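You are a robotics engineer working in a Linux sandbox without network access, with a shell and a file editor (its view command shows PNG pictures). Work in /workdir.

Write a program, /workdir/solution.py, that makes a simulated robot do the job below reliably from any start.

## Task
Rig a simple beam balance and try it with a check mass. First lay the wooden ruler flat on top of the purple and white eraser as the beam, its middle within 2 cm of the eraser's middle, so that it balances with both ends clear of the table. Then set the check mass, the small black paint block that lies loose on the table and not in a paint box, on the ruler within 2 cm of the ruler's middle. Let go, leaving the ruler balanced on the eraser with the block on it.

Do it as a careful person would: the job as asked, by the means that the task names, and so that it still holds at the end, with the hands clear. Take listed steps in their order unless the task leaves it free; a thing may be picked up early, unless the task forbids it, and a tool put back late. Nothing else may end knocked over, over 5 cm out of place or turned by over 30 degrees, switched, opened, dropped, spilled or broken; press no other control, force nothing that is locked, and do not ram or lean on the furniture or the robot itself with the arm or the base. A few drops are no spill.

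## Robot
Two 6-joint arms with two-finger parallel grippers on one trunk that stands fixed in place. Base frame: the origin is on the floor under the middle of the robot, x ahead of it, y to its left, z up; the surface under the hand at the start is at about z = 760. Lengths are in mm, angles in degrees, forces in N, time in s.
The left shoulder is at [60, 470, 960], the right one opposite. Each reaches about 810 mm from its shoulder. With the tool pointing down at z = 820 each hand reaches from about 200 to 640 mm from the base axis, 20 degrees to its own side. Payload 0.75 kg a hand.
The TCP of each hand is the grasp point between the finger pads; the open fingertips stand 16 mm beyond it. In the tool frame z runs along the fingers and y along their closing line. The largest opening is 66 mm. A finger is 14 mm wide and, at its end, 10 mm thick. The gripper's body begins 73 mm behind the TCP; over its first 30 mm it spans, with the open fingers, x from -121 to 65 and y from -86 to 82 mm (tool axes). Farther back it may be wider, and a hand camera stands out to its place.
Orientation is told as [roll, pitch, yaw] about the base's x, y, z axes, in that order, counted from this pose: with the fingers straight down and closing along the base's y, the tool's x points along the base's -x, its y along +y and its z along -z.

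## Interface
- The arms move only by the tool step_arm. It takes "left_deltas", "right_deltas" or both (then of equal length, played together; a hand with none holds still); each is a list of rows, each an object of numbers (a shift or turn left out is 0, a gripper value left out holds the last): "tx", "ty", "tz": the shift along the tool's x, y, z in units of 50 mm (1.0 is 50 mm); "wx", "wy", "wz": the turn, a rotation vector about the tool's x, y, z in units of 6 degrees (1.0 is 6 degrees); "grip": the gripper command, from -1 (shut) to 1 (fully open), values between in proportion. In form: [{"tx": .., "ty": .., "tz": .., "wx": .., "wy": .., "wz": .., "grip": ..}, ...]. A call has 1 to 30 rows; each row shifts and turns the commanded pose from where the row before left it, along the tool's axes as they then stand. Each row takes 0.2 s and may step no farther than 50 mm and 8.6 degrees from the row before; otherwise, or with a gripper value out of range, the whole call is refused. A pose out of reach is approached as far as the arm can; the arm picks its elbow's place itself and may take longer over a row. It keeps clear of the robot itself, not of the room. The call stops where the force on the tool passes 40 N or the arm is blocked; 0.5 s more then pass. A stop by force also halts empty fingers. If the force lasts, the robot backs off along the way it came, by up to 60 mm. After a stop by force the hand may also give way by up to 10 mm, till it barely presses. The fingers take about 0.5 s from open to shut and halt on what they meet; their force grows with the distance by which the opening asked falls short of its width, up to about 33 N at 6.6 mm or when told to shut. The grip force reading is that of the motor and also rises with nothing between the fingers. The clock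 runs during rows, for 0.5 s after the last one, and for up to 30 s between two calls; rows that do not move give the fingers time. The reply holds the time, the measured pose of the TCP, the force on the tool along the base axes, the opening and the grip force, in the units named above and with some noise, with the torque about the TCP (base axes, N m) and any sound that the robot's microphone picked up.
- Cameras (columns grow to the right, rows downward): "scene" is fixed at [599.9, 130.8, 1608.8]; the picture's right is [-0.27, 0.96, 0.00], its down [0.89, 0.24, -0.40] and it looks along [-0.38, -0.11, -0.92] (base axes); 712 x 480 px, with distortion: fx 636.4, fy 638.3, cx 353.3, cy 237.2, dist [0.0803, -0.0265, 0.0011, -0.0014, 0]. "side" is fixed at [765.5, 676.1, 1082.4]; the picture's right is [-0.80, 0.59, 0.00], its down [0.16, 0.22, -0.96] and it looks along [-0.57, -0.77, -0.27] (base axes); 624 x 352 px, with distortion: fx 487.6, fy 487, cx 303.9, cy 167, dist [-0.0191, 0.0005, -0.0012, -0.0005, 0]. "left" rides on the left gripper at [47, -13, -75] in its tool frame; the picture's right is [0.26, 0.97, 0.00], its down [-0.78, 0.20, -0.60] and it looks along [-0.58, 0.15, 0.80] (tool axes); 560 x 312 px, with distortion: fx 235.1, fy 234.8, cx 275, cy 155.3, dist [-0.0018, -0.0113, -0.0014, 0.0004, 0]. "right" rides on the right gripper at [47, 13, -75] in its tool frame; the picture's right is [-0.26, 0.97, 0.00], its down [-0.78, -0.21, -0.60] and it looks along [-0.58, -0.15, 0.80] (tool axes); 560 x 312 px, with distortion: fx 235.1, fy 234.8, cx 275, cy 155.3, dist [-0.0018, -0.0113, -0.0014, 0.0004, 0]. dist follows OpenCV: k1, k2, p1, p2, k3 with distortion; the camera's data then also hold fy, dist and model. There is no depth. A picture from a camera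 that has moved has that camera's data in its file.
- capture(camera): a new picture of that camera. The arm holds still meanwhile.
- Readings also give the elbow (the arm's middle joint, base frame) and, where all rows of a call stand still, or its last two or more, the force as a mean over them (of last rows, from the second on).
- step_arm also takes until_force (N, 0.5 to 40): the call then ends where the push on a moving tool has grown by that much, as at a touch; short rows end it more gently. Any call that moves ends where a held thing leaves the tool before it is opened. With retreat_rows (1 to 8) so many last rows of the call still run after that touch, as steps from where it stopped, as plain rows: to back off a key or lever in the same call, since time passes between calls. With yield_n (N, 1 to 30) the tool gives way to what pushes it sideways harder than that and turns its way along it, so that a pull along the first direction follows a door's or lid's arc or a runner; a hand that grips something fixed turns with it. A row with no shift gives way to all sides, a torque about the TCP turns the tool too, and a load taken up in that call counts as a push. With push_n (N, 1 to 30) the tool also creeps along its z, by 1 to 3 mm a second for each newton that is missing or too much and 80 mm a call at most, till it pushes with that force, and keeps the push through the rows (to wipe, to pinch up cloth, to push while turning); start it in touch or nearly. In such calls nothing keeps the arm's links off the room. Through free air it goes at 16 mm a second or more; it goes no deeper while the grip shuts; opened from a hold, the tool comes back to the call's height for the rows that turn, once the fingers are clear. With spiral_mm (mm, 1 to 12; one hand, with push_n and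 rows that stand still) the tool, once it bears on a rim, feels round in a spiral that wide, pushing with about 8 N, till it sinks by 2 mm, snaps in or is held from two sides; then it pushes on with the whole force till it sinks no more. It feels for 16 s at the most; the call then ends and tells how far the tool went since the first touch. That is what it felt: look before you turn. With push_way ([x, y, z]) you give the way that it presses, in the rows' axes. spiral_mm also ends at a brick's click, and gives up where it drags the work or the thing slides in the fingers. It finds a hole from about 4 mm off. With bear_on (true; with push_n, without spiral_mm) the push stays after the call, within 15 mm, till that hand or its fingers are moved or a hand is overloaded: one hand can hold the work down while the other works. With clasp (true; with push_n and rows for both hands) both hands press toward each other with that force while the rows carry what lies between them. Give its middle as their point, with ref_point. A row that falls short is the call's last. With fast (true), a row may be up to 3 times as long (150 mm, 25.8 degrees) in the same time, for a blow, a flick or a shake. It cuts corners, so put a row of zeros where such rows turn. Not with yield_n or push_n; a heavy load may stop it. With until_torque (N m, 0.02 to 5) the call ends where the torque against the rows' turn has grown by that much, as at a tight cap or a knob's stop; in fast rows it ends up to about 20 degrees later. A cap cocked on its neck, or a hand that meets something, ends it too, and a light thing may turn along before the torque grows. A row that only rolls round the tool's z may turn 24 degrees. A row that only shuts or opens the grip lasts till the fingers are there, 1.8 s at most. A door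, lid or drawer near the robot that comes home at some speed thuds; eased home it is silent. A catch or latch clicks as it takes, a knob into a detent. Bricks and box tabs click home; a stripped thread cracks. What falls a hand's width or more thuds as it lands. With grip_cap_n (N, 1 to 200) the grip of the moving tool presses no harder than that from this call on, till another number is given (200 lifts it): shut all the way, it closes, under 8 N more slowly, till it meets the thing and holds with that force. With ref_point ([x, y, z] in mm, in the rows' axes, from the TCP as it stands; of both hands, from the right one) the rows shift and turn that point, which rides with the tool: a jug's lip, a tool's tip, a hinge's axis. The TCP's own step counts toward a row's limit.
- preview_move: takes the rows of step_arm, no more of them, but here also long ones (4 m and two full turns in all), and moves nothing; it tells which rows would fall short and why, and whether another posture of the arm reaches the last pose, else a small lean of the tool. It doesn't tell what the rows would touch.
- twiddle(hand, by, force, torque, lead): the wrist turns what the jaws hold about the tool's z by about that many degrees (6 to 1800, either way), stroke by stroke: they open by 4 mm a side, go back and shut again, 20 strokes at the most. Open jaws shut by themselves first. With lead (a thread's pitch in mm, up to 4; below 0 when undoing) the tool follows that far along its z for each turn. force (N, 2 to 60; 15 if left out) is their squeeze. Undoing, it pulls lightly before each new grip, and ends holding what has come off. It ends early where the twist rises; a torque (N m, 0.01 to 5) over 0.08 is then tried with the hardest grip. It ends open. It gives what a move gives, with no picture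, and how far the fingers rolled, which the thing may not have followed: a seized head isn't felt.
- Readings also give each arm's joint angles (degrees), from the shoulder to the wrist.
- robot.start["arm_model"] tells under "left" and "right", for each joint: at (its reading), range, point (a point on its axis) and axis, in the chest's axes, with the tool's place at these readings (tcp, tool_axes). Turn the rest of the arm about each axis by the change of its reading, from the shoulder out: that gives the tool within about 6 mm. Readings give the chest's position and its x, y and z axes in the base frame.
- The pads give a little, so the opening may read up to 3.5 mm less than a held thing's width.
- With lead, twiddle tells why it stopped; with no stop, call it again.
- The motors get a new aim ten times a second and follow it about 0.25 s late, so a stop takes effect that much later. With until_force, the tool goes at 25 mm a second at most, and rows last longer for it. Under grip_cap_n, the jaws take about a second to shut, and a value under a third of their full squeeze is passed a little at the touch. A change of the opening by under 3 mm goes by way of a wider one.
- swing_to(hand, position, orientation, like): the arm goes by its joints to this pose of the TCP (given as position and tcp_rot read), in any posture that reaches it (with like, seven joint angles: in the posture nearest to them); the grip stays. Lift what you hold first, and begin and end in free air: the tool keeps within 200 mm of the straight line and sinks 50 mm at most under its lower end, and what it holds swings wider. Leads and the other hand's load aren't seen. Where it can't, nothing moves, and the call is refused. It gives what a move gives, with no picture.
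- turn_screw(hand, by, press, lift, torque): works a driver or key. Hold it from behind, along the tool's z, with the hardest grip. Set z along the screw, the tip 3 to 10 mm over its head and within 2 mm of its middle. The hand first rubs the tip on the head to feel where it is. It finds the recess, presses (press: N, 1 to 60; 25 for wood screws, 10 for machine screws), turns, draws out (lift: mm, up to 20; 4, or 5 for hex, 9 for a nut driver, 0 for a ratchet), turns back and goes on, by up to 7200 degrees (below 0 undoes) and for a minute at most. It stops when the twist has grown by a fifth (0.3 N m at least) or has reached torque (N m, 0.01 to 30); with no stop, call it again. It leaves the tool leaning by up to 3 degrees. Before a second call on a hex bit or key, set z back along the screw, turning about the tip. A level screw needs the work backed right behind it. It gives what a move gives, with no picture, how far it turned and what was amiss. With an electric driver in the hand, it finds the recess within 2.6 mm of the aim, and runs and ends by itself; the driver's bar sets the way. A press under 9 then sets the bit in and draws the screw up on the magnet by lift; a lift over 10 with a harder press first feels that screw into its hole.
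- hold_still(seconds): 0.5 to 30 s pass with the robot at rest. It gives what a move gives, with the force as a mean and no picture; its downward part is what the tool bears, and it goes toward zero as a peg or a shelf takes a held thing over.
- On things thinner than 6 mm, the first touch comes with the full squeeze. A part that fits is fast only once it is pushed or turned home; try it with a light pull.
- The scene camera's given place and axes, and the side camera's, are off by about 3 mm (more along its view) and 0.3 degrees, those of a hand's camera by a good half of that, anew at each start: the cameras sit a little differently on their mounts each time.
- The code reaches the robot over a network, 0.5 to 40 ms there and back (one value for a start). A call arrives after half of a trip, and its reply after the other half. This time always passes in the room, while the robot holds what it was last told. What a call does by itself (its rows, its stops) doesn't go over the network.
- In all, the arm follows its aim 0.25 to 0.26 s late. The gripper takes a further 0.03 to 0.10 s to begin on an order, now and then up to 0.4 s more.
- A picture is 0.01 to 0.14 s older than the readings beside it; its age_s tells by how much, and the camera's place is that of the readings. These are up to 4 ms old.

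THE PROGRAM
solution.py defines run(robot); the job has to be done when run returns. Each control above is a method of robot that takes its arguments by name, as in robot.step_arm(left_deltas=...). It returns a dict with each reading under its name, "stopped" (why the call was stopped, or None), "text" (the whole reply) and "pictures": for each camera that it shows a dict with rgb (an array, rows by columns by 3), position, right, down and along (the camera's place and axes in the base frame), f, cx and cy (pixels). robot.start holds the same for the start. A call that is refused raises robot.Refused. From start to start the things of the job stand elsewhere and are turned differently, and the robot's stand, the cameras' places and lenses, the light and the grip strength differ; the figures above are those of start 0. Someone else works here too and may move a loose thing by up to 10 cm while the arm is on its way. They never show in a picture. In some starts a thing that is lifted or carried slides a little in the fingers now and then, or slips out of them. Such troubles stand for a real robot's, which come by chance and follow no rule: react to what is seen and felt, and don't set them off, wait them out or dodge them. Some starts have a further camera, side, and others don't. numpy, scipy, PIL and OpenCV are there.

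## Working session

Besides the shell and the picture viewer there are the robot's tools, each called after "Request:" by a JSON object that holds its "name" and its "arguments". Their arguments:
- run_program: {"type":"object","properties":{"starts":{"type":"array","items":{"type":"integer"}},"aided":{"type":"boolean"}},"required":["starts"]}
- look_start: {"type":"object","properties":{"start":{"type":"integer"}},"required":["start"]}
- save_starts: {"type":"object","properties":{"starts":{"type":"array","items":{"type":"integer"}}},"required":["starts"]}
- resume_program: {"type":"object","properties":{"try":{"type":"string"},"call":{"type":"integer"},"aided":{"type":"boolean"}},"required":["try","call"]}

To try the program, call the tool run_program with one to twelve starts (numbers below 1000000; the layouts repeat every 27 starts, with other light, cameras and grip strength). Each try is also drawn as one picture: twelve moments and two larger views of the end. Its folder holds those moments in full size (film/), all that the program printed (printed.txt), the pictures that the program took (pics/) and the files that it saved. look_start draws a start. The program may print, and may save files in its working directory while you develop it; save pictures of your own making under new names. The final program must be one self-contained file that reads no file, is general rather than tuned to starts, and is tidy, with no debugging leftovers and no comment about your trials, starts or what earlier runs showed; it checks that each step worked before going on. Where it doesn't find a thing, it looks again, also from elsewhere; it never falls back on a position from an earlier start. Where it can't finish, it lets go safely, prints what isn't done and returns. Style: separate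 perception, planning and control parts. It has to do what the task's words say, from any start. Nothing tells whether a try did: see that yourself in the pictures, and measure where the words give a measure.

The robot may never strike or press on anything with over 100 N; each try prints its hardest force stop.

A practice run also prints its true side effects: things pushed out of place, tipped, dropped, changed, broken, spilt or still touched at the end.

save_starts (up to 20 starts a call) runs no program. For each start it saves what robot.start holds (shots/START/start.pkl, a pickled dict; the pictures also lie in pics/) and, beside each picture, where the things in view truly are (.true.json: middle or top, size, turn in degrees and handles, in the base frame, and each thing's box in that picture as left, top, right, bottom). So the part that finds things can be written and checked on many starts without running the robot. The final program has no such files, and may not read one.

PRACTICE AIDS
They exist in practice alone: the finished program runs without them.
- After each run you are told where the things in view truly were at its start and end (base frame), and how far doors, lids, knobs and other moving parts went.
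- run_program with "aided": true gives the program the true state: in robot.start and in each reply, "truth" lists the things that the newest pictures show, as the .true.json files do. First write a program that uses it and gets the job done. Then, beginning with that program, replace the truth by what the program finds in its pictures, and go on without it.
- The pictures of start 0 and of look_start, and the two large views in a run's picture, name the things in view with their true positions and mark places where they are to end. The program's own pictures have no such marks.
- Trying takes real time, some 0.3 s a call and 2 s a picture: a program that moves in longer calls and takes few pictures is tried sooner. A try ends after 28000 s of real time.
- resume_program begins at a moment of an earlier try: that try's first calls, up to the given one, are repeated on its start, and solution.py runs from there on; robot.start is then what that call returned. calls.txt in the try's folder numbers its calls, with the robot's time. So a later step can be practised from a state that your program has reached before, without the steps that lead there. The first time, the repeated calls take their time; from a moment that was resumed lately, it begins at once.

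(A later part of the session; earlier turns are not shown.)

View /workdir/v/m0.png

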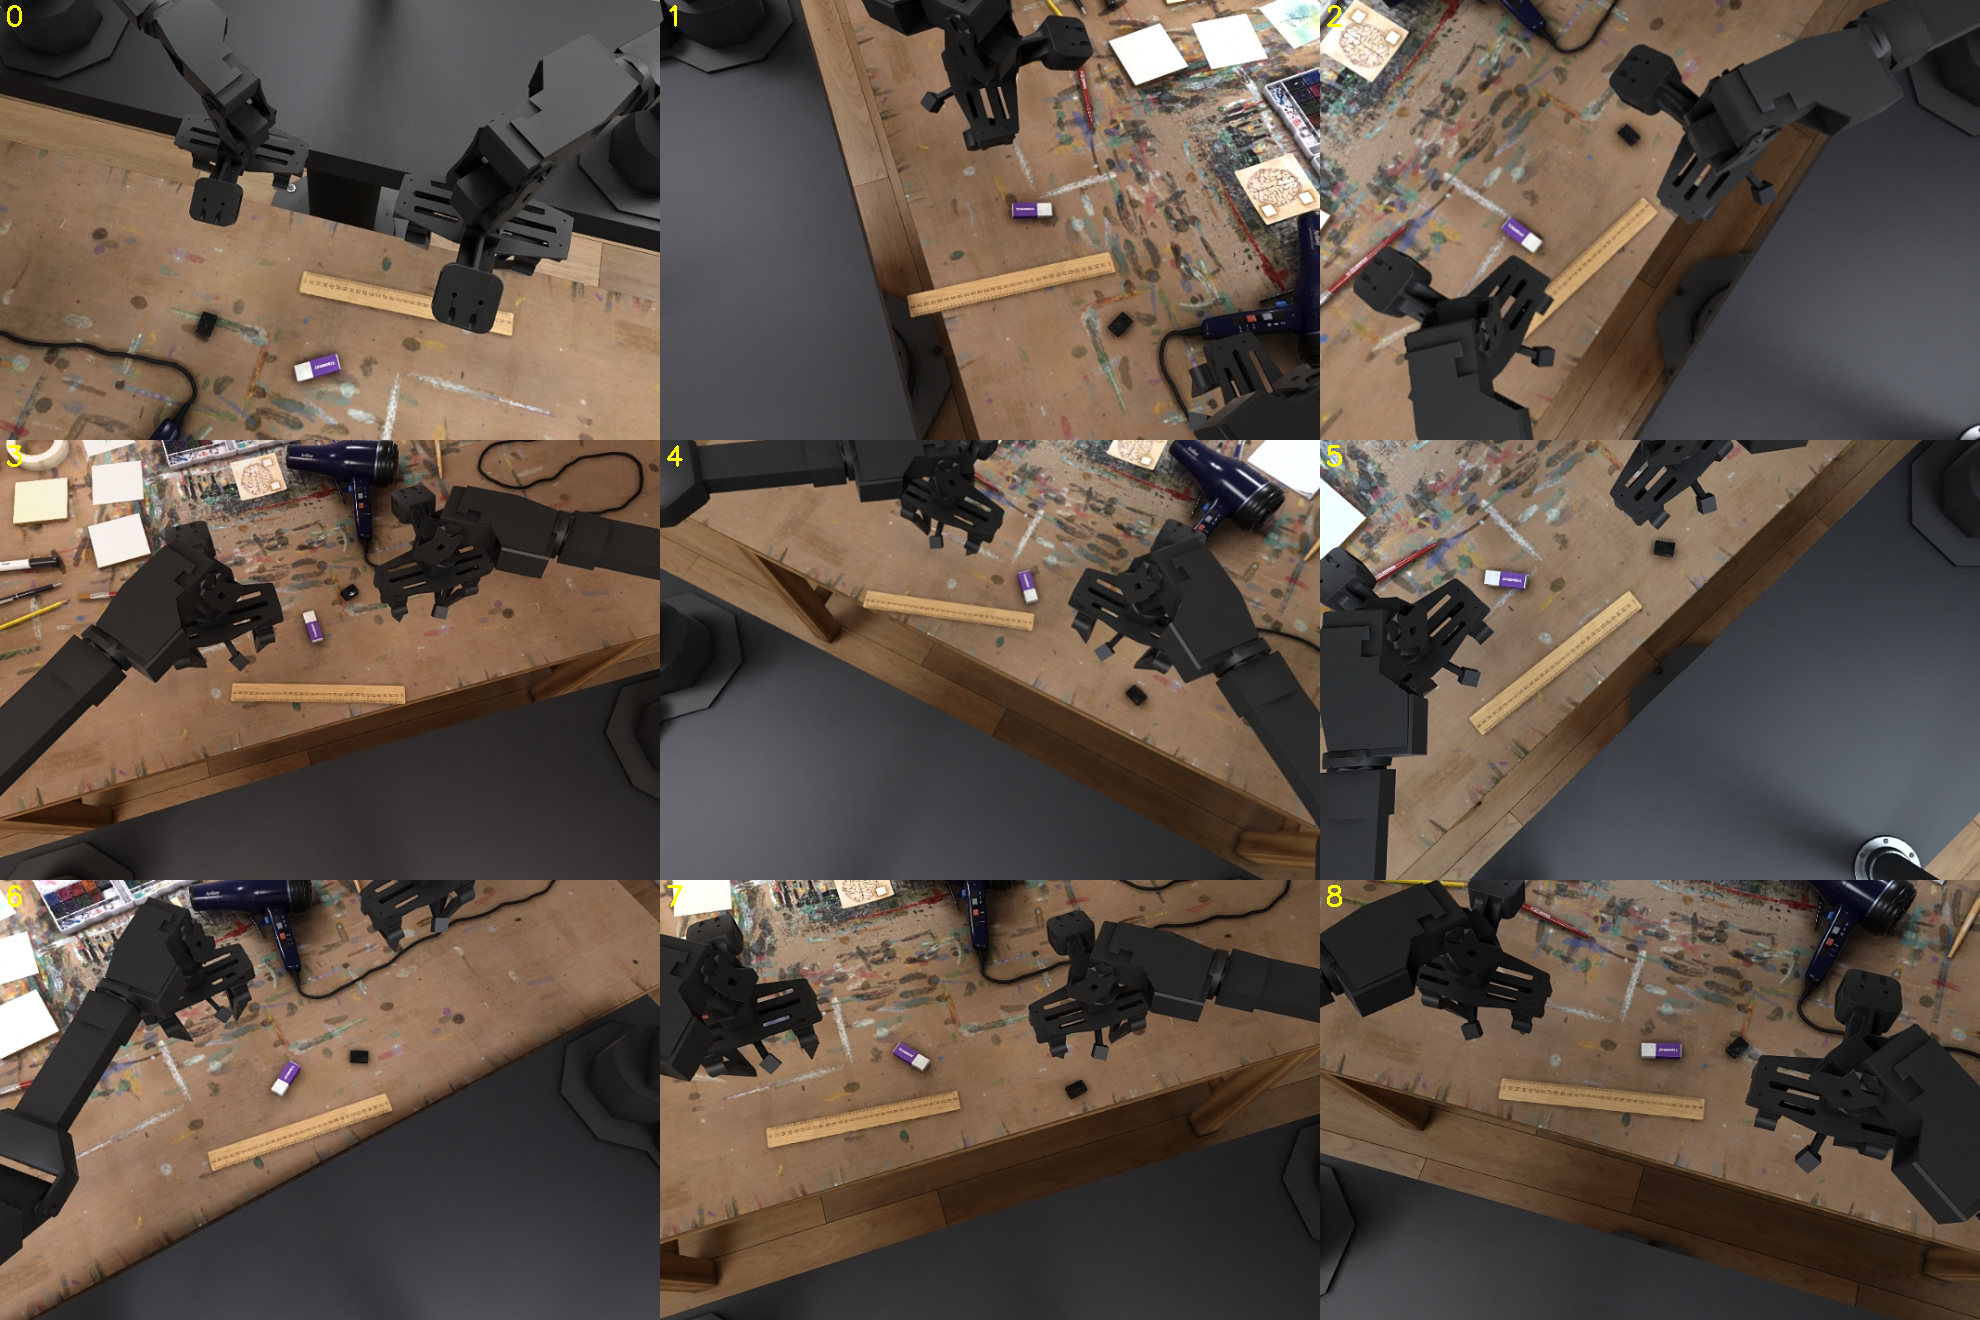

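View /workdir/v/m1.png

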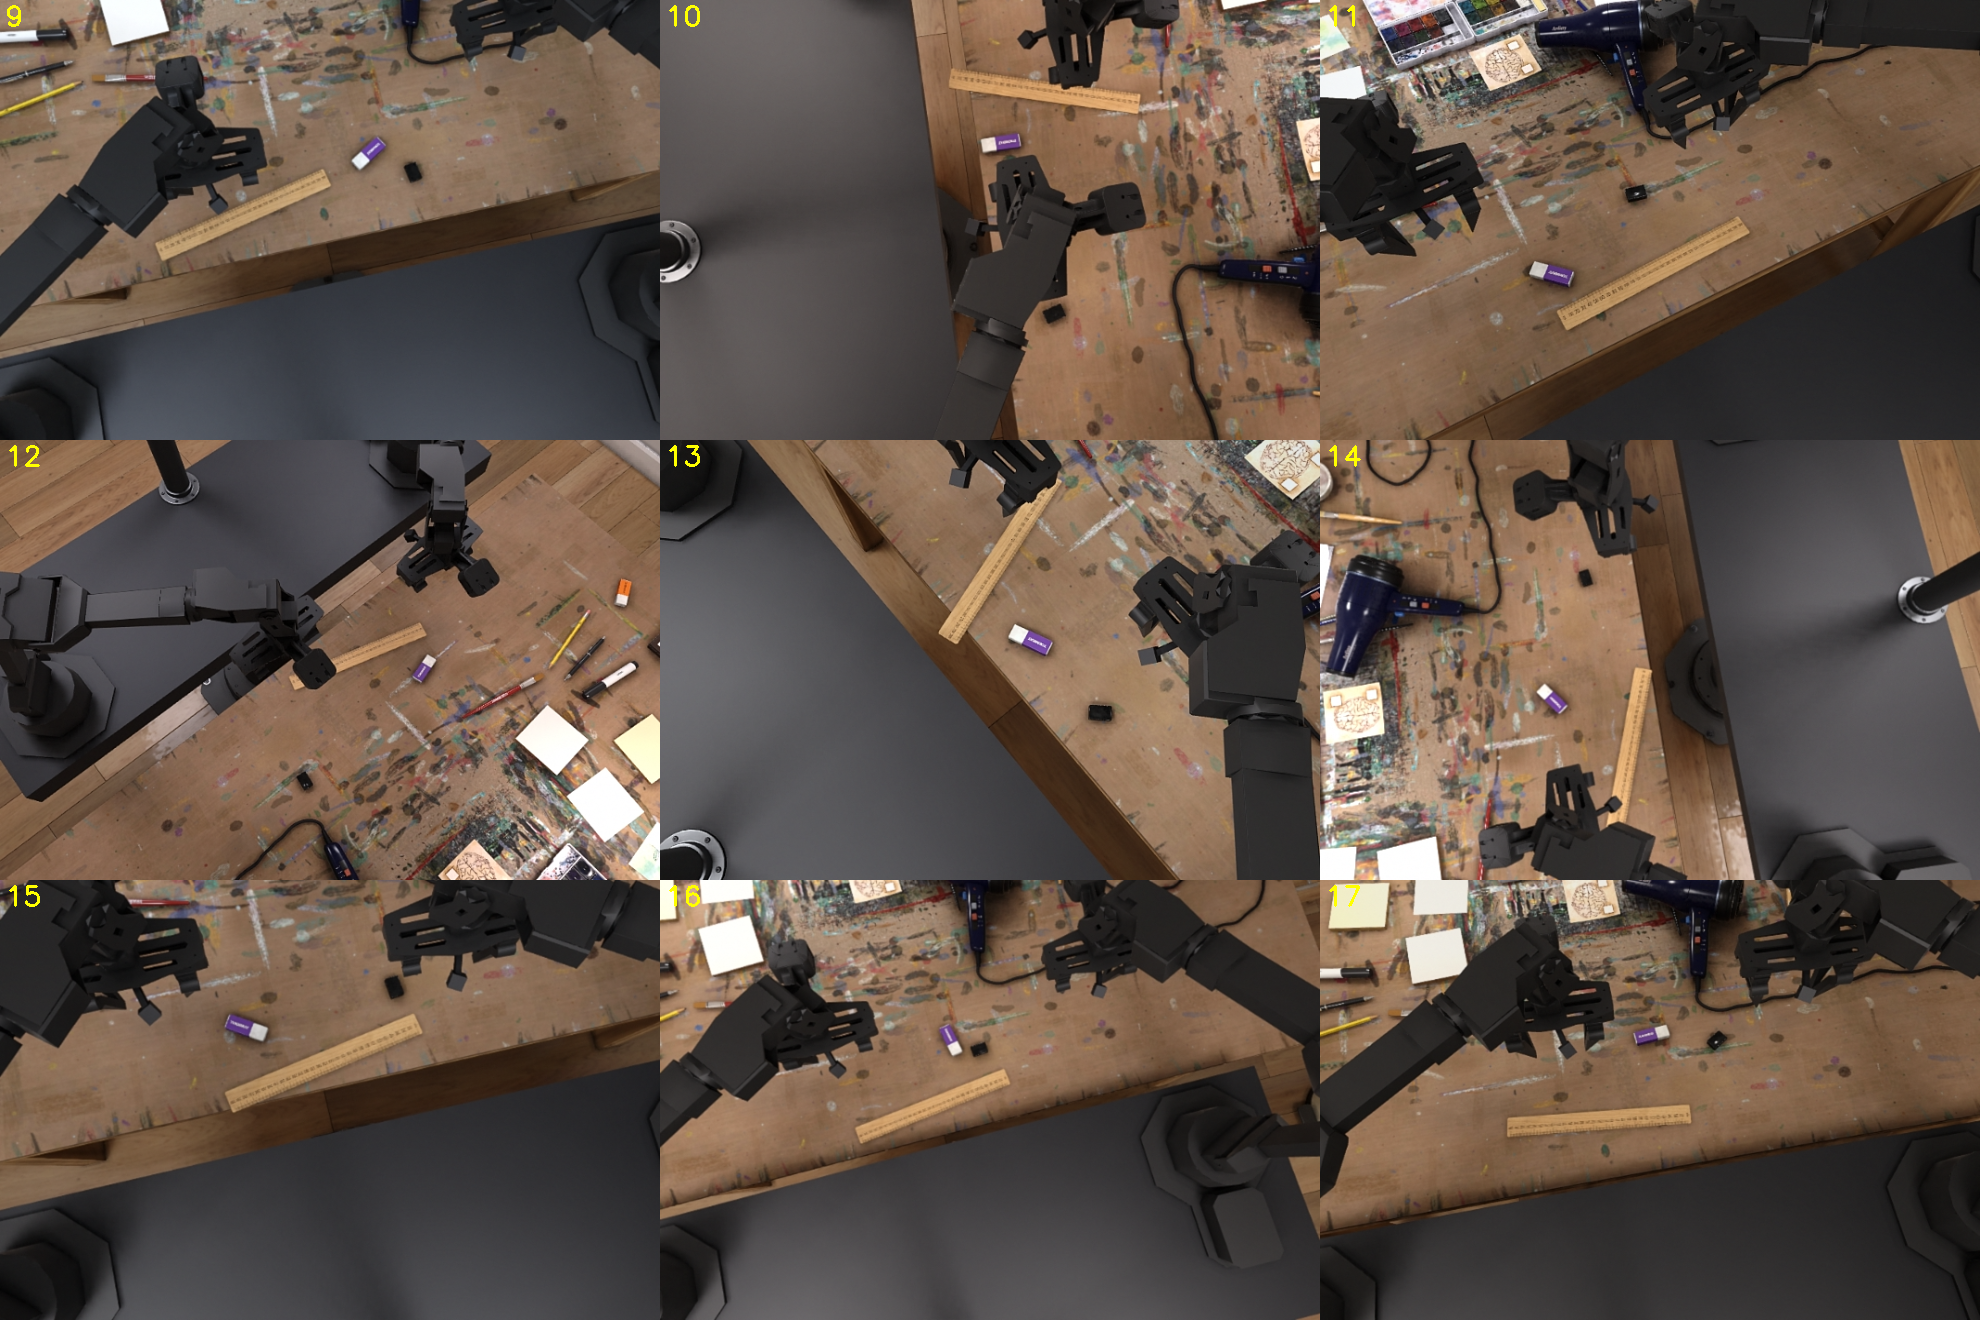

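View /workdir/v/m2.png

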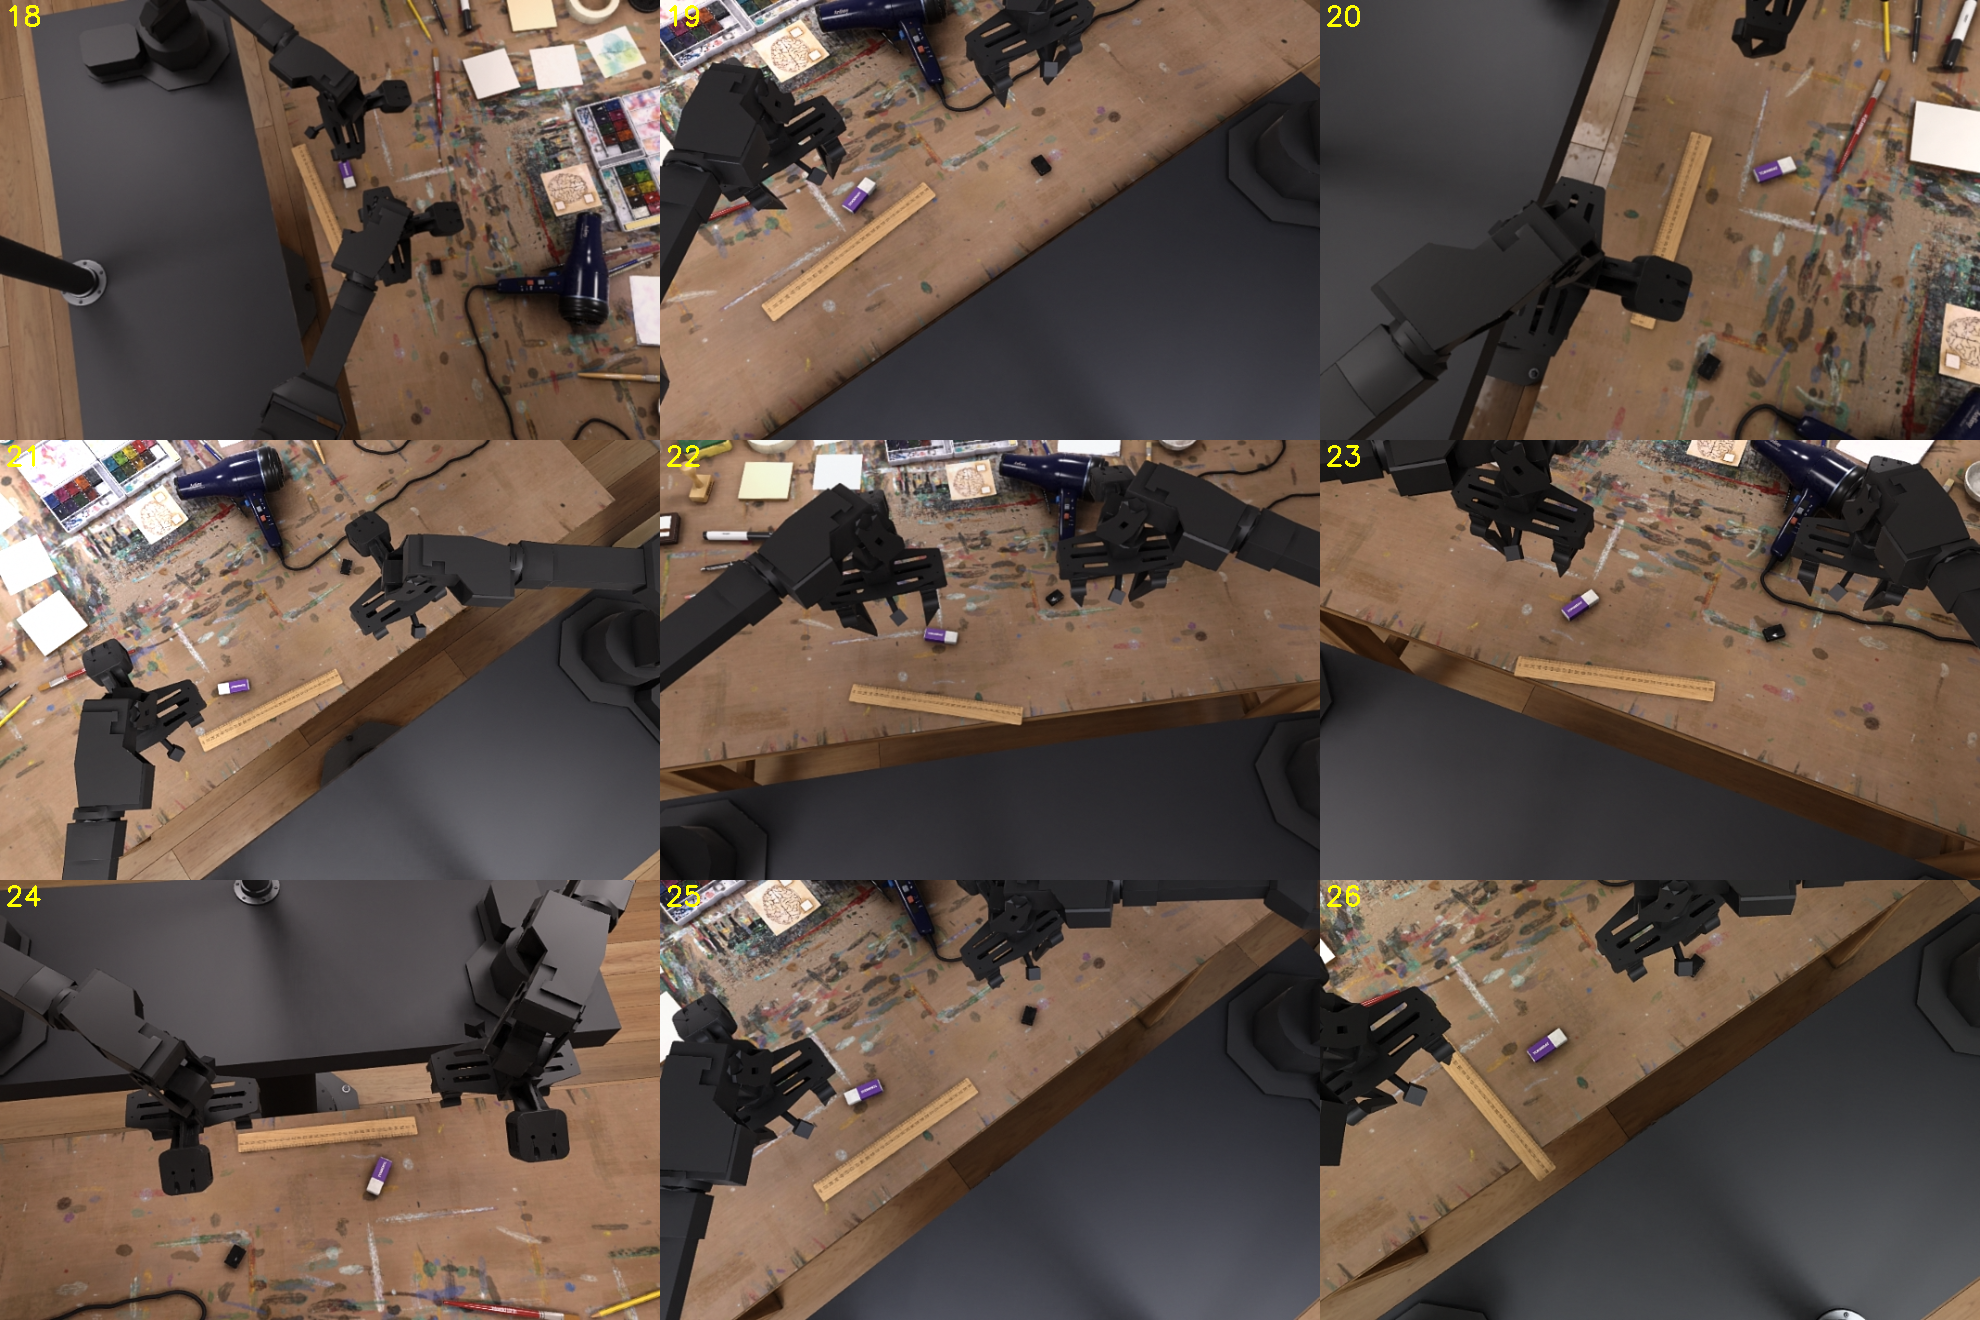

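```bash
cd /workdir; mkdir -p dev; cat > dev/lib0.py <<'E'
import numpy as np, pickle, time
from scipy.spatial.transform import Rotation as Rot
R0=np.diag([-1.,1,-1])
def Rof(rpy): return Rot.from_euler('xyz',rpy,degrees=True).as_matrix()@R0
def pose(r,h): return np.array(r[h+'_position'],float),Rof(r[h+'_tcp_rot'])
LOG=[]
def plain(r):
    d=dict(r); d['pictures']={k:dict(v) for k,v in r.get('pictures',{}).items()}; return d
class X:
    def __init__(s,robot):
        s.r=robot; s.last=robot.start; s.cmd={h:pose(robot.start,h) for h in('left','right')}
    def rows(s,h,p,R,step=30,ang=7,n=None):
        p0,Ra=s.cmd[h]; rv=Rot.from_matrix(Ra.T@R).as_rotvec()
        n=n or int(max(1,np.ceil(np.linalg.norm(p-p0)/step),np.ceil(np.degrees(np.linalg.norm(rv))/ang)))
        out=[]
        for i in range(n):
            Ri=Ra@Rot.from_rotvec(rv*i/n).as_matrix(); t=Ri.T@(p-p0)/n/50; w=np.degrees(rv)/n/6
            out.append(dict(tx=t[0],ty=t[1],tz=t[2],wx=w[0],wy=w[1],wz=w[2]))
        return [{k:float(v) for k,v in r.items()} for r in out]
    def show(s,tag,h):
        r=s.last; print(tag,'t',r['time_s'],'cmd',s.cmd[h][0].round(1),'pos',r[h+'_position'],r[h+'_tcp_rot'],'F',r[h+'_ft_force'],'T',r[h+'_torque'],'gap',r[h+'_finger_gap'],r[h+'_finger_force'],r['stopped'],list(r['pictures']))
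    def go(s,h,p,rpy,tag='',grip=None,step=30,n=None,**kw):
        p=np.array(p,float); R=Rof(rpy) if np.ndim(rpy)==1 else rpy
        rows=s.rows(h,p,R,step,n=n)
        if grip is not None: rows[0]['grip']=grip
        for i in range(0,len(rows),30):
            s.last=s.r.step_arm(**{h+'_deltas':rows[i:i+30]},**kw)
        s.cmd[h]=(p,R); s.show(tag,h); return s.last
    def cap(s,c,tag=''):
        r=s.r.capture(camera=c); LOG.append((tag,c,plain(r))); return r
def save(): pickle.dump(LOG,open('log.pkl','wb'))
E
cat > dev/e1.py <<'E'
def run(robot):
    x=X(robot)
    T={t['name']:t for t in robot.start['truth']}
    print(T['ruler'])
    for k in range(3):
        x.last=robot.step_arm(left_deltas=[{}]); x.show('zero','left')
    print(x.last['text'])
    x.go('left',[300,560,1050],[0,0,0],'park'); x.go('right',[300,-560,1050],[0,0,0],'park')
    r=x.cap('scene','map'); print(r['text']); print(r.keys())
    c=T['ruler']['centre']; yaw=(T['ruler']['yaw']+180)%180-180
    for z in (1000,920,860,820):
        x.go('left',[c[0],c[1],z],[0,0,yaw],'hover'); x.cap('left',f'h{z}')
    x.cap('scene','s820'); x.cap('side','s820')
    for z in (800,790,785,780,776,772,768,764,760):
        x.go('left',[c[0],c[1],z],[0,0,yaw],'down',step=5); x.cap('left',f'd{z}')
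    x.cap('side','down')
    x.go('left',[c[0],c[1],760],[0,0,yaw],'close',grip=-1,n=5); x.cap('left','closed')
    x.go('left',[c[0],c[1],830],[0,0,yaw],'lift',step=10); x.cap('left','lift');  x.cap('side','lift'); r=x.cap('scene','lift')
    print(r['truth'])
    print(robot.preview_move(left_deltas=x.rows('left',np.array([500,-100,800.]),Rof([0,0,0]),n=3)))
    save()
E
cat dev/lib0.py dev/e1.py > solution.py
```

```text
(no output)
```

Request:
{"name": "run_program", "arguments": {"starts": [0], "aided": true}}

```text
start 0: the program ran to its end; ended at 27 s after 42 calls; force stops 0; side effects: none; picture: runs/003_start0/film.png
truly, at the start (base frame, mm): ruler middle [350.0, 174.0, 761.0], turned 93.0 degrees; eraser middle [475.0, 76.0, 766.0], turned -59.0 degrees; lamp black paint pan middle [457.0, -94.0, 765.0], turned -91.0 degrees; dryer heat switch middle [652.0, -95.0, 801.0], slid to 16.0 (shut 0.0, open 16.0); wide wash brush middle [600.0, 380.0, 765.0], turned 78.0 degrees; dryer speed switch middle [672.0, -99.0, 805.0], slid to -0.0 (shut 0.0, open 16.0); cool shot button middle [705.0, -89.0, 791.0], slid to -0.0 (shut 0.0, open 4.0)
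truly, at the end (base frame, mm): ruler middle [340.0, 146.0, 761.0], turned 93.0 degrees; eraser middle [475.0, 76.0, 766.0], turned -59.0 degrees; lamp black paint pan middle [457.0, -94.0, 765.0], turned -91.0 degrees; wide wash brush middle [600.0, 380.0, 765.0], turned 78.0 degrees; dryer heat switch middle [652.0, -95.0, 801.0], slid to 16.0 (shut 0.0, open 16.0); dryer speed switch middle [672.0, -99.0, 805.0], slid to -0.0 (shut 0.0, open 16.0); cool shot button middle [705.0, -89.0, 791.0], slid to -0.0 (shut 0.0, open 4.0)
truly, parts that move: dryer heat switch slides from 0 (shut) to 16 (open) mm: 16 at the start, 16 to 16 on the way, 16 at the end; dryer speed switch slides from 0 (shut) to 16 (open) mm: -0 at the start, -0 to -0 on the way, -0 at the end; cool shot button slides from 0 (shut) to 4 (open) mm: -0 at the start, -0 to -0 on the way, -0 at the end
': 93.0, 'tilt': 0, 'foot_top_z': [760.0, 763.0]}, {'name': 'eraser', 'centre': [475.0, 76.0, 766.0], 'size': [62.0, 22.0, 12.0], 'yaw': -59.0, 'tilt': 0, 'foot_top_z': [760.0, 772.0]}, {'name': 'lamp black paint pan', 'centre': [457.0, -94.0, 765.0], 'size': [21.0, 32.0, 10.0], 'yaw': -91.0, 'tilt': 0, 'foot_top_z': [760.0, 770.0]}, {'name': 'wide wash brush', 'centre': [600.0, 380.0, 765.0], 'size': [200.0, 12.0, 11.0], 'yaw': 78.0, 'tilt': 0, 'foot_top_z': [760.0, 771.0]}, {'name': 'dryer heat switch', 'centre': [652.0, -95.0, 801.0], 'handles': [[652.0, -94.0, 802.0]], 'moves': 'slides', 'axis': [0.96, -0.21, 0.19], 'now': 16.0, 'shut_open': [0.0, 16.0]}, {'name': 'dryer speed switch', 'centre': [672.0, -99.0, 805.0], 'handles': [[672.0, -99.0, 806.0]], 'moves': 'slides', 'axis': [0.96, -0.21, 0.19], 'now': -0.0, 'shut_open': [0.0, 16.0]}, {'name': 'cool shot button', 'centre': [705.0, -89.0, 791.0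], 'moves': 'slides', 'axis': [-0.23, -0.97, 0.09], 'now': -0.0, 'shut_open': [0.0, 4.0]}]
{'stopped': None, 'text': 'left hand would fall short: row 2, 3 (row 2: joint 2 at its end (1 is at the shoulder); short by 17.0 mm and 4.0 degrees; no clear posture reaches the last pose from here)', 'left hand would fall short': 'row 2, 3 (row 2: joint 2 at its end (1 is at the shoulder); short by 17.0 mm and 4.0 degrees; no clear posture reaches the last pose from here)', 'truth': [{'name': 'ruler', 'centre': [340.0, 146.0, 761.0], 'size': [312.0, 34.0, 3.0], 'yaw': 93.0, 'tilt': 0, 'foot_top_z': [760.0, 763.0]}, {'name': 'eraser', 'centre': [475.0, 76.0, 766.0], 'size': [62.0, 22.0, 12.0], 'yaw': -59.0, 'tilt': 0, 'foot_top_z': [760.0, 772.0]}, {'name': 'lamp black paint pan', 'centre': [457.0, -94.0, 765.0], 'size': [21.0, 32.0, 10.0], 'yaw': -91.0, 'tilt': 0, 'foot_top_z': [760.0, 770.0]}, {'name': 'wide wash brush', 'centre': [600.0, 380.0, 765.0], 'size': [200.0, 12.0, 11.0], 'yaw': 78.0, 'tilt': 0, 'foot_top_z': [760.0, 771.0]}, {'name': 'dryer heat switch', 'centre': [652.0, -95.0, 801.0], 'handles': [[652.0, -94.0, 802.0]], 'moves': 'slides', 'axis': [0.96, -0.21, 0.19], 'now': 16.0, 'shut_open': [0.0, 16.0]}, {'name': 'dryer speed switch', 'centre': [672.0, -99.0, 805.0], 'handles': [[672.0, -99.0, 806.0]], 'moves': 'slides', 'axis': [0.96, -0.21, 0.19], 'now': -0.0, 'shut_open': [0.0, 16.0]}, {'name': 'cool shot button', 'centre': [705.0, -89.0, 791.0], 'moves': 'slides', 'axis': [-0.23, -0.97, 0.09], 'now': -0.0, 'shut_open': [0.0, 4.0]}], 'pictures': {}}
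```

```bash
cd /workdir; ls -R runs/003_start0 | head -120; cut -c1-260 runs/003_start0/printed.txt
```

```text
runs/003_start0:
calls.txt
film
film.png
log.pkl
pics
printed.txt
solution.py

runs/003_start0/film:
00_0s.png
01_5s.png
02_5s.png
03_9s.png
04_15s.png
05_16s.png
06_16s.png
07_21s.png
08_27s.png
09_27s.png
10_27s.png
11_27s.png

runs/003_start0/pics:
000_left.json
000_left.png
000_right.json
000_right.png
000_scene.json
000_scene.png
000_side.json
000_side.png
007_scene.json
007_scene.png
009_left.json
009_left.png
011_left.json
011_left.png
014_left.json
014_left.png
016_left.json
016_left.png
017_scene.json
017_scene.png
018_side.json
018_side.png
020_left.json
020_left.png
022_left.json
022_left.png
024_left.json
024_left.png
026_left.json
026_left.png
028_left.json
028_left.png
031_left.json
031_left.png
033_left.json
033_left.png
035_left.json
035_left.png
037_left.json
037_left.png
038_side.json
038_side.png
040_left.json
040_left.png
043_left.json
043_left.png
044_side.json
044_side.png
045_scene.json
045_scene.png
{'name': 'ruler', 'centre': [350.0, 174.0, 761.0], 'size': [312.0, 34.0, 3.0], 'yaw': 93.0, 'tilt': 0, 'foot_top_z': [760.0, 763.0]}
zero t 0.8 cmd [ 363.9  206.8 1038.4] pos [363.8, 206.8, 1038.3] [0.3, 0.4, 0.0] F [1.9, -1.6, 1.3] T [0.14, -0.01, 0.01] gap 66.2 0.0 None []
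zero t 1.5 cmd [ 363.9  206.8 1038.4] pos [363.8, 206.8, 1038.3] [0.3, 0.4, 0.0] F [1.5, -1.9, 1.1] T [0.14, -0.01, 0.01] gap 66.2 0.1 None []
zero t 2.2 cmd [ 363.9  206.8 1038.4] pos [363.8, 206.9, 1038.3] [0.3, 0.4, 0.0] F [1.9, -0.4, 1.2] T [0.12, 0.02, -0.04] gap 66.2 0.1 None []
time_s: 2.2
left_position: [363.8, 206.9, 1038.3]
left_tcp_rot: [0.3, 0.4, 0.0]
left_ft_force: [1.9, -0.4, 1.2]
left_mean force: [1.06, -1.81, 1.47]
left_torque: [0.12, 0.02, -0.04]
left_finger_gap: 66.2
left_finger_force: 0.1
left_joint angles: [40.9, 8.6, 0.0, 83.2, 0.1, 88.7, 40.8]
left_elbow: [137.3, 401.2, 1246.7]
right_position: [283.1, -61.0, 922.1]
right_tcp_rot: [-0.6, 0.3, 0.1]
right_ft_force: [0.0, -0.5, 0.5]
right_mean force: [-0.51, -0.82, 0.34]
right_torque: [-0.11, 0.1, 0.0]
right_finger_gap: 66.2
right_finger_force: 0.1
right_joint angles: [61.4, 25.0, 0.0, 81.5, 0.0, 74.2, 61.3]
right_elbow: [147.1, -311.3, 1206.7]
left joints allow a turn about the tool's z of: [210.0, -130.0]
chest position: [0.0, -0.1, 959.9]
chest axes: [[1.0, 0.0, 0.0], [0.0, 1.0, 0.0], [0.0, 0.0, 1.0]]
park t 5.2 cmd [ 300.  560. 1050.] pos [298.5, 558.3, 1043.4] [-1.1, 0.4, 0.2] F [7.3, 1.1, -0.3] T [0.1, -0.03, -0.01] gap 66.2 0.0 None []
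park t 9.4 cmd [ 300. -560. 1050.] pos [294.7, -558.9, 1046.1] [1.1, -0.2, -0.1] F [-8.6, 3.7, -8.6] T [-0.19, -0.39, -0.02] gap 66.2 0.2 None []
taken
dict_keys(['stopped', 'text', 'taken', 'truth', 'pictures'])
hover t 12.7 cmd [ 350.  174. 1000.] pos [349.0, 177.4, 1001.5] [0.3, -0.3, -86.2] F [-10.4, 12.4, -6.1] T [-0.35, -0.28, 0.08] gap 66.2 0.1 None []
hover t 13.8 cmd [350. 174. 920.] pos [351.3, 172.6, 928.3] [0.6, -0.5, -86.7] F [2.8, -0.7, 6.3] T [0.24, 0.33, -0.01] gap 66.2 0.1 None []
hover t 14.7 cmd [350. 174. 860.] pos [351.7, 171.1, 868.2] [0.6, -0.5, -86.8] F [2.4, -1.8, 6.2] T [0.28, 0.32, 0.03] gap 66.2 0.1 None []
hover t 15.7 cmd [350. 174. 820.] pos [353.1, 169.4, 828.4] [0.6, -0.5, -86.8] F [1.8, -2.2, 5.9] T [0.29, 0.36, 0.09] gap 66.2 0.0 None []
down t 17.0 cmd [350. 174. 800.] pos [351.7, 170.9, 806.3] [0.6, -0.5, -86.9] F [2.5, -3.6, 6.5] T [0.29, 0.38, 0.09] gap 66.2 0.1 None []
down t 18.0 cmd [350. 174. 790.] pos [352.5, 170.4, 796.5] [0.5, -0.4, -86.9] F [1.3, -1.5, 6.1] T [0.3, 0.34, 0.02] gap 66.2 0.0 None []
down t 18.7 cmd [350. 174. 785.] pos [352.2, 170.6, 791.1] [0.4, -0.3, -86.9] F [0.0, -0.9, 6.2] T [0.28, 0.38, 0.05] gap 66.2 0.1 None []
down t 19.4 cmd [350. 174. 780.] pos [352.5, 170.3, 787.1] [0.5, -0.4, -86.9] F [1.1, -1.6, 6.8] T [0.29, 0.37, 0.03] gap 66.2 0.0 None []
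down t 20.1 cmd [350. 174. 776.] pos [352.6, 170.1, 783.5] [0.6, -0.5, -86.9] F [2.8, -2.2, 6.3] T [0.28, 0.34, 0.0] gap 66.2 0.0 None []
down t 20.9 cmd [350. 174. 772.] pos [352.7, 170.3, 781.6] [0.6, -0.5, -86.9] F [-4.0, 2.6, 13.4] T [0.4, 0.67, -0.03] gap 66.2 0.1 None []
down t 21.6 cmd [350. 174. 768.] pos [353.6, 169.5, 781.6] [0.8, -0.7, -86.9] F [-5.8, 5.8, 20.1] T [0.47, 0.98, -0.1] gap 66.2 0.1 None []
down t 22.3 cmd [350. 174. 764.] pos [354.4, 168.7, 781.5] [1.0, -1.0, -87.0] F [-6.1, 5.2, 26.0] T [0.54, 1.24, -0.13] gap 66.2 0.1 None []
down t 23.1 cmd [350. 174. 760.] pos [355.2, 167.5, 781.5] [1.3, -1.3, -87.1] F [-5.2, 5.7, 32.2] T [0.6, 1.52, -0.22] gap 66.2 0.1 None []
close t 25.0 cmd [350. 174. 760.] pos [356.0, 164.4, 780.0] [1.8, -1.8, -87.2] F [-3.5, 0.8, 25.4] T [0.35, 0.45, 0.03] gap 0.0 23.0 None []
lift t 27.0 cmd [350. 174. 830.] pos [345.9, 179.0, 815.9] [-0.9, 1.5, -87.0] F [-1.3, 1.0, -10.2] T [-0.27, -0.4, -0.03] gap 0.0 22.8 None []
[{'name': 'ruler', 'centre': [340.0, 146.0, 761.0], 'size': [312.0, 34.0, 3.0], 'yaw': 93.0, 'tilt': 0, 'foot_top_z': [760.0, 763.0]}, {'name': 'eraser', 'centre': [475.0, 76.0, 766.0], 'size': [62.0, 22.0, 12.0], 'yaw': -59.0, 'tilt': 0, 'foot_top_z': [760.0,
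{'stopped': None, 'text': 'left hand would fall short: row 2, 3 (row 2: joint 2 at its end (1 is at the shoulder); short by 17.0 mm and 4.0 degrees; no clear posture reaches the last pose from here)', 'left hand would fall short': 'row 2, 3 (row 2: joint 2 at 
```

View /workdir/runs/003_start0/film.png

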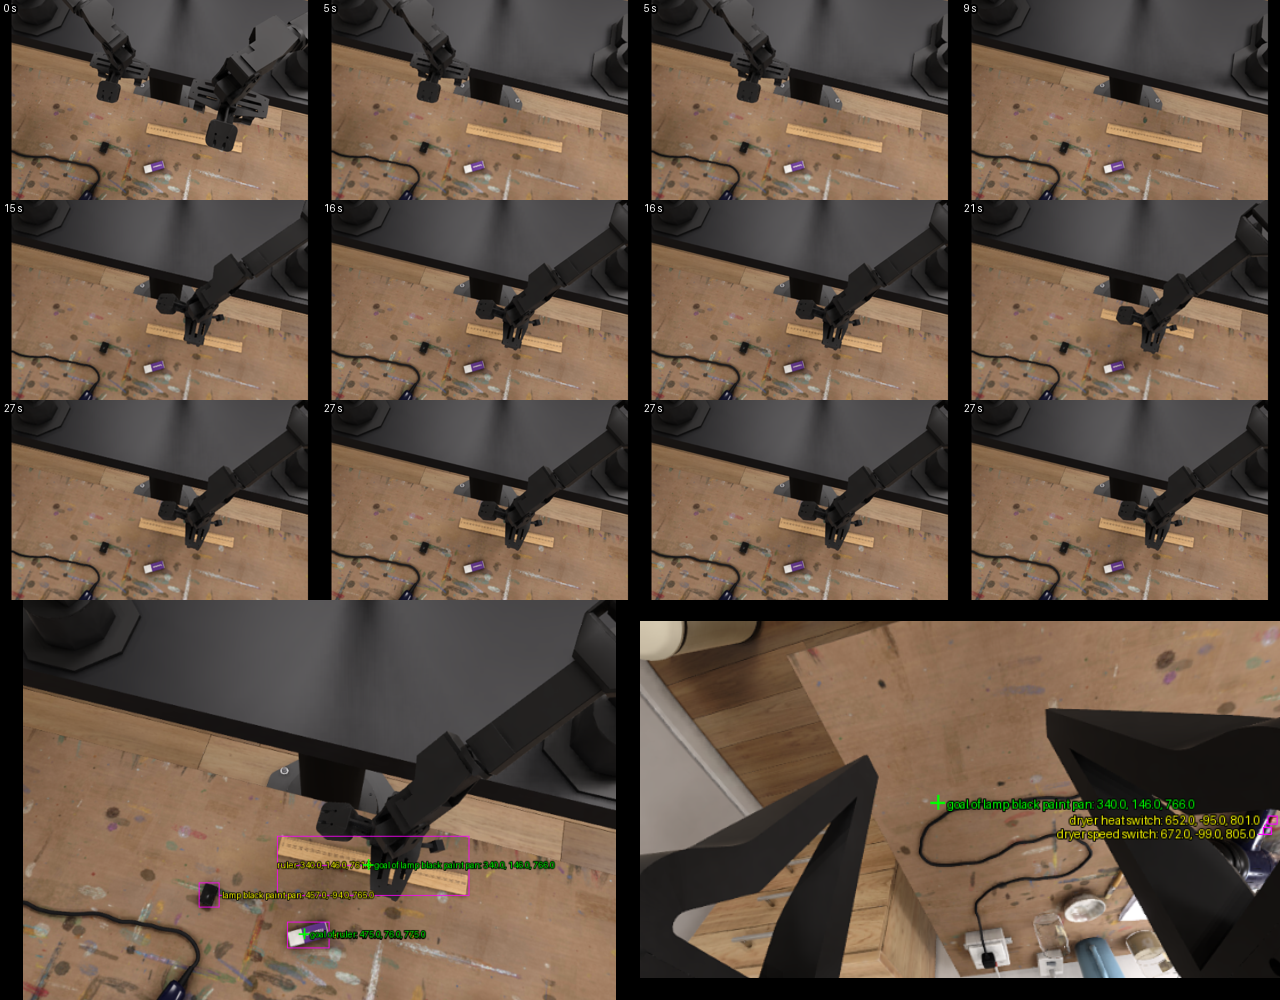

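```bash
cd /workdir; cat > dev/sheet.py <<'E'
import sys, cv2, numpy as np, glob, os
out=sys.argv[1]; cols=int(sys.argv[2]); fs=sys.argv[3:]
ims=[]
for f in fs:
    im=cv2.imread(f); im=cv2.resize(im,(560,int(560*im.shape[0]/im.shape[1]))); c=np.zeros((380,560,3),np.uint8) if any('scene' in g for g in fs) else np.zeros((318,560,3),np.uint8)
    c[:im.shape[0]]=im[:c.shape[0]]; cv2.putText(c,os.path.basename(f),(4,18),0,0.6,(0,255,255),2); ims.append(c)
while len(ims)%cols: ims.append(ims[0]*0)
cv2.imwrite(out,np.vstack([np.hstack(ims[i:i+cols]) for i in range(0,len(ims),cols)]))
E
cd runs/003_start0/pics; python3 /workdir/dev/sheet.py /workdir/v/a.png 3 009_left.png 011_left.png 014_left.png 016_left.png 020_left.png 028_left.png 037_left.png 040_left.png 043_left.png 018_side.png 038_side.png 044_side.png; cat ../calls.txt | cut -c1-150; cd /workdir; python3 -c "
import pickle
for t,c,r in pickle.load(open('runs/003_start0/log.pkl','rb')): print(t,c,[x['centre'] for x in r['truth'] if x['name']=='ruler'], r['pictures'][c]['position'],r['pictures'][c]['age_s'])"
```

```text
1 0.8 s step_arm
2 1.5 s step_arm
3 2.2 s step_arm
4 5.2 s step_arm
5 9.4 s step_arm
6 9.4 s capture
7 12.7 s step_arm
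8 12.7 s capture
9 13.8 s step_arm
10 13.8 s capture
11 14.7 s step_arm
12 14.7 s capture
13 15.7 s step_arm
14 15.7 s capture
15 15.7 s capture
16 15.7 s capture
17 17.0 s step_arm
18 17.1 s capture
19 18.0 s step_arm
20 18.0 s capture
21 18.7 s step_arm
22 18.7 s capture
23 19.4 s step_arm
24 19.4 s capture
25 20.1 s step_arm
26 20.1 s capture
27 20.9 s step_arm
28 20.9 s capture
29 21.6 s step_arm
30 21.6 s capture
31 22.3 s step_arm
32 22.4 s capture
33 23.1 s step_arm
34 23.1 s capture
35 23.1 s capture
36 25.0 s step_arm
37 25.0 s capture
38 27.0 s step_arm
39 27.0 s capture
40 27.0 s capture
41 27.0 s capture
42 27.0 s preview_move
map scene [[350.0, 174.0, 761.0]] [ 599.9  130.8 1608.8] 0.108
h1000 left [[350.0, 174.0, 761.0]] [ 333.5  224.8 1076.2] 0.106
h920 left [[350.0, 174.0, 761.0]] [ 335.7  220.1 1002.8] 0.098
h860 left [[350.0, 174.0, 761.0]] [336.5 218.8 942.9] 0.113
h820 left [[350.0, 174.0, 761.0]] [337.9 217.4 903. ] 0.116
s820 scene [[350.0, 174.0, 761.0]] [ 599.9  130.8 1608.8] 0.109
s820 side [[350.0, 174.0, 761.0]] [ 765.5  676.1 1082.4] 0.097
d800 left [[309.0, 142.0, 761.0]] [336.3 218.9 880.8] 0.113
d790 left [[309.0, 142.0, 761.0]] [337.2 218.2 871.2] 0.105
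d785 left [[309.0, 142.0, 761.0]] [337.  218.5 866.3] 0.122
d780 left [[309.0, 142.0, 761.0]] [337.6 218.  861.8] 0.115
d776 left [[309.0, 142.0, 761.0]] [337.5 217.9 858.3] 0.099
d772 left [[309.0, 142.0, 761.0]] [337.4 217.9 856.4] 0.102
d768 left [[309.0, 142.0, 761.0]] [337.9 217.4 855.9] 0.119
d764 left [[310.0, 140.0, 761.0]] [338.8 217.1 855.5] 0.122
d760 left [[311.0, 139.0, 761.0]] [339.4 216.2 855.4] 0.116
down side [[311.0, 139.0, 761.0]] [ 765.5  676.1 1082.4] 0.101
closed left [[345.0, 136.0, 761.0]] [339.2 213.8 853.3] 0.123
lift left [[340.0, 146.0, 761.0]] [332.9 224.5 892.4] 0.111
lift side [[340.0, 146.0, 761.0]] [ 765.5  676.1 1082.4] 0.116
lift scene [[340.0, 146.0, 761.0]] [ 599.9  130.8 1608.8] 0.111
```

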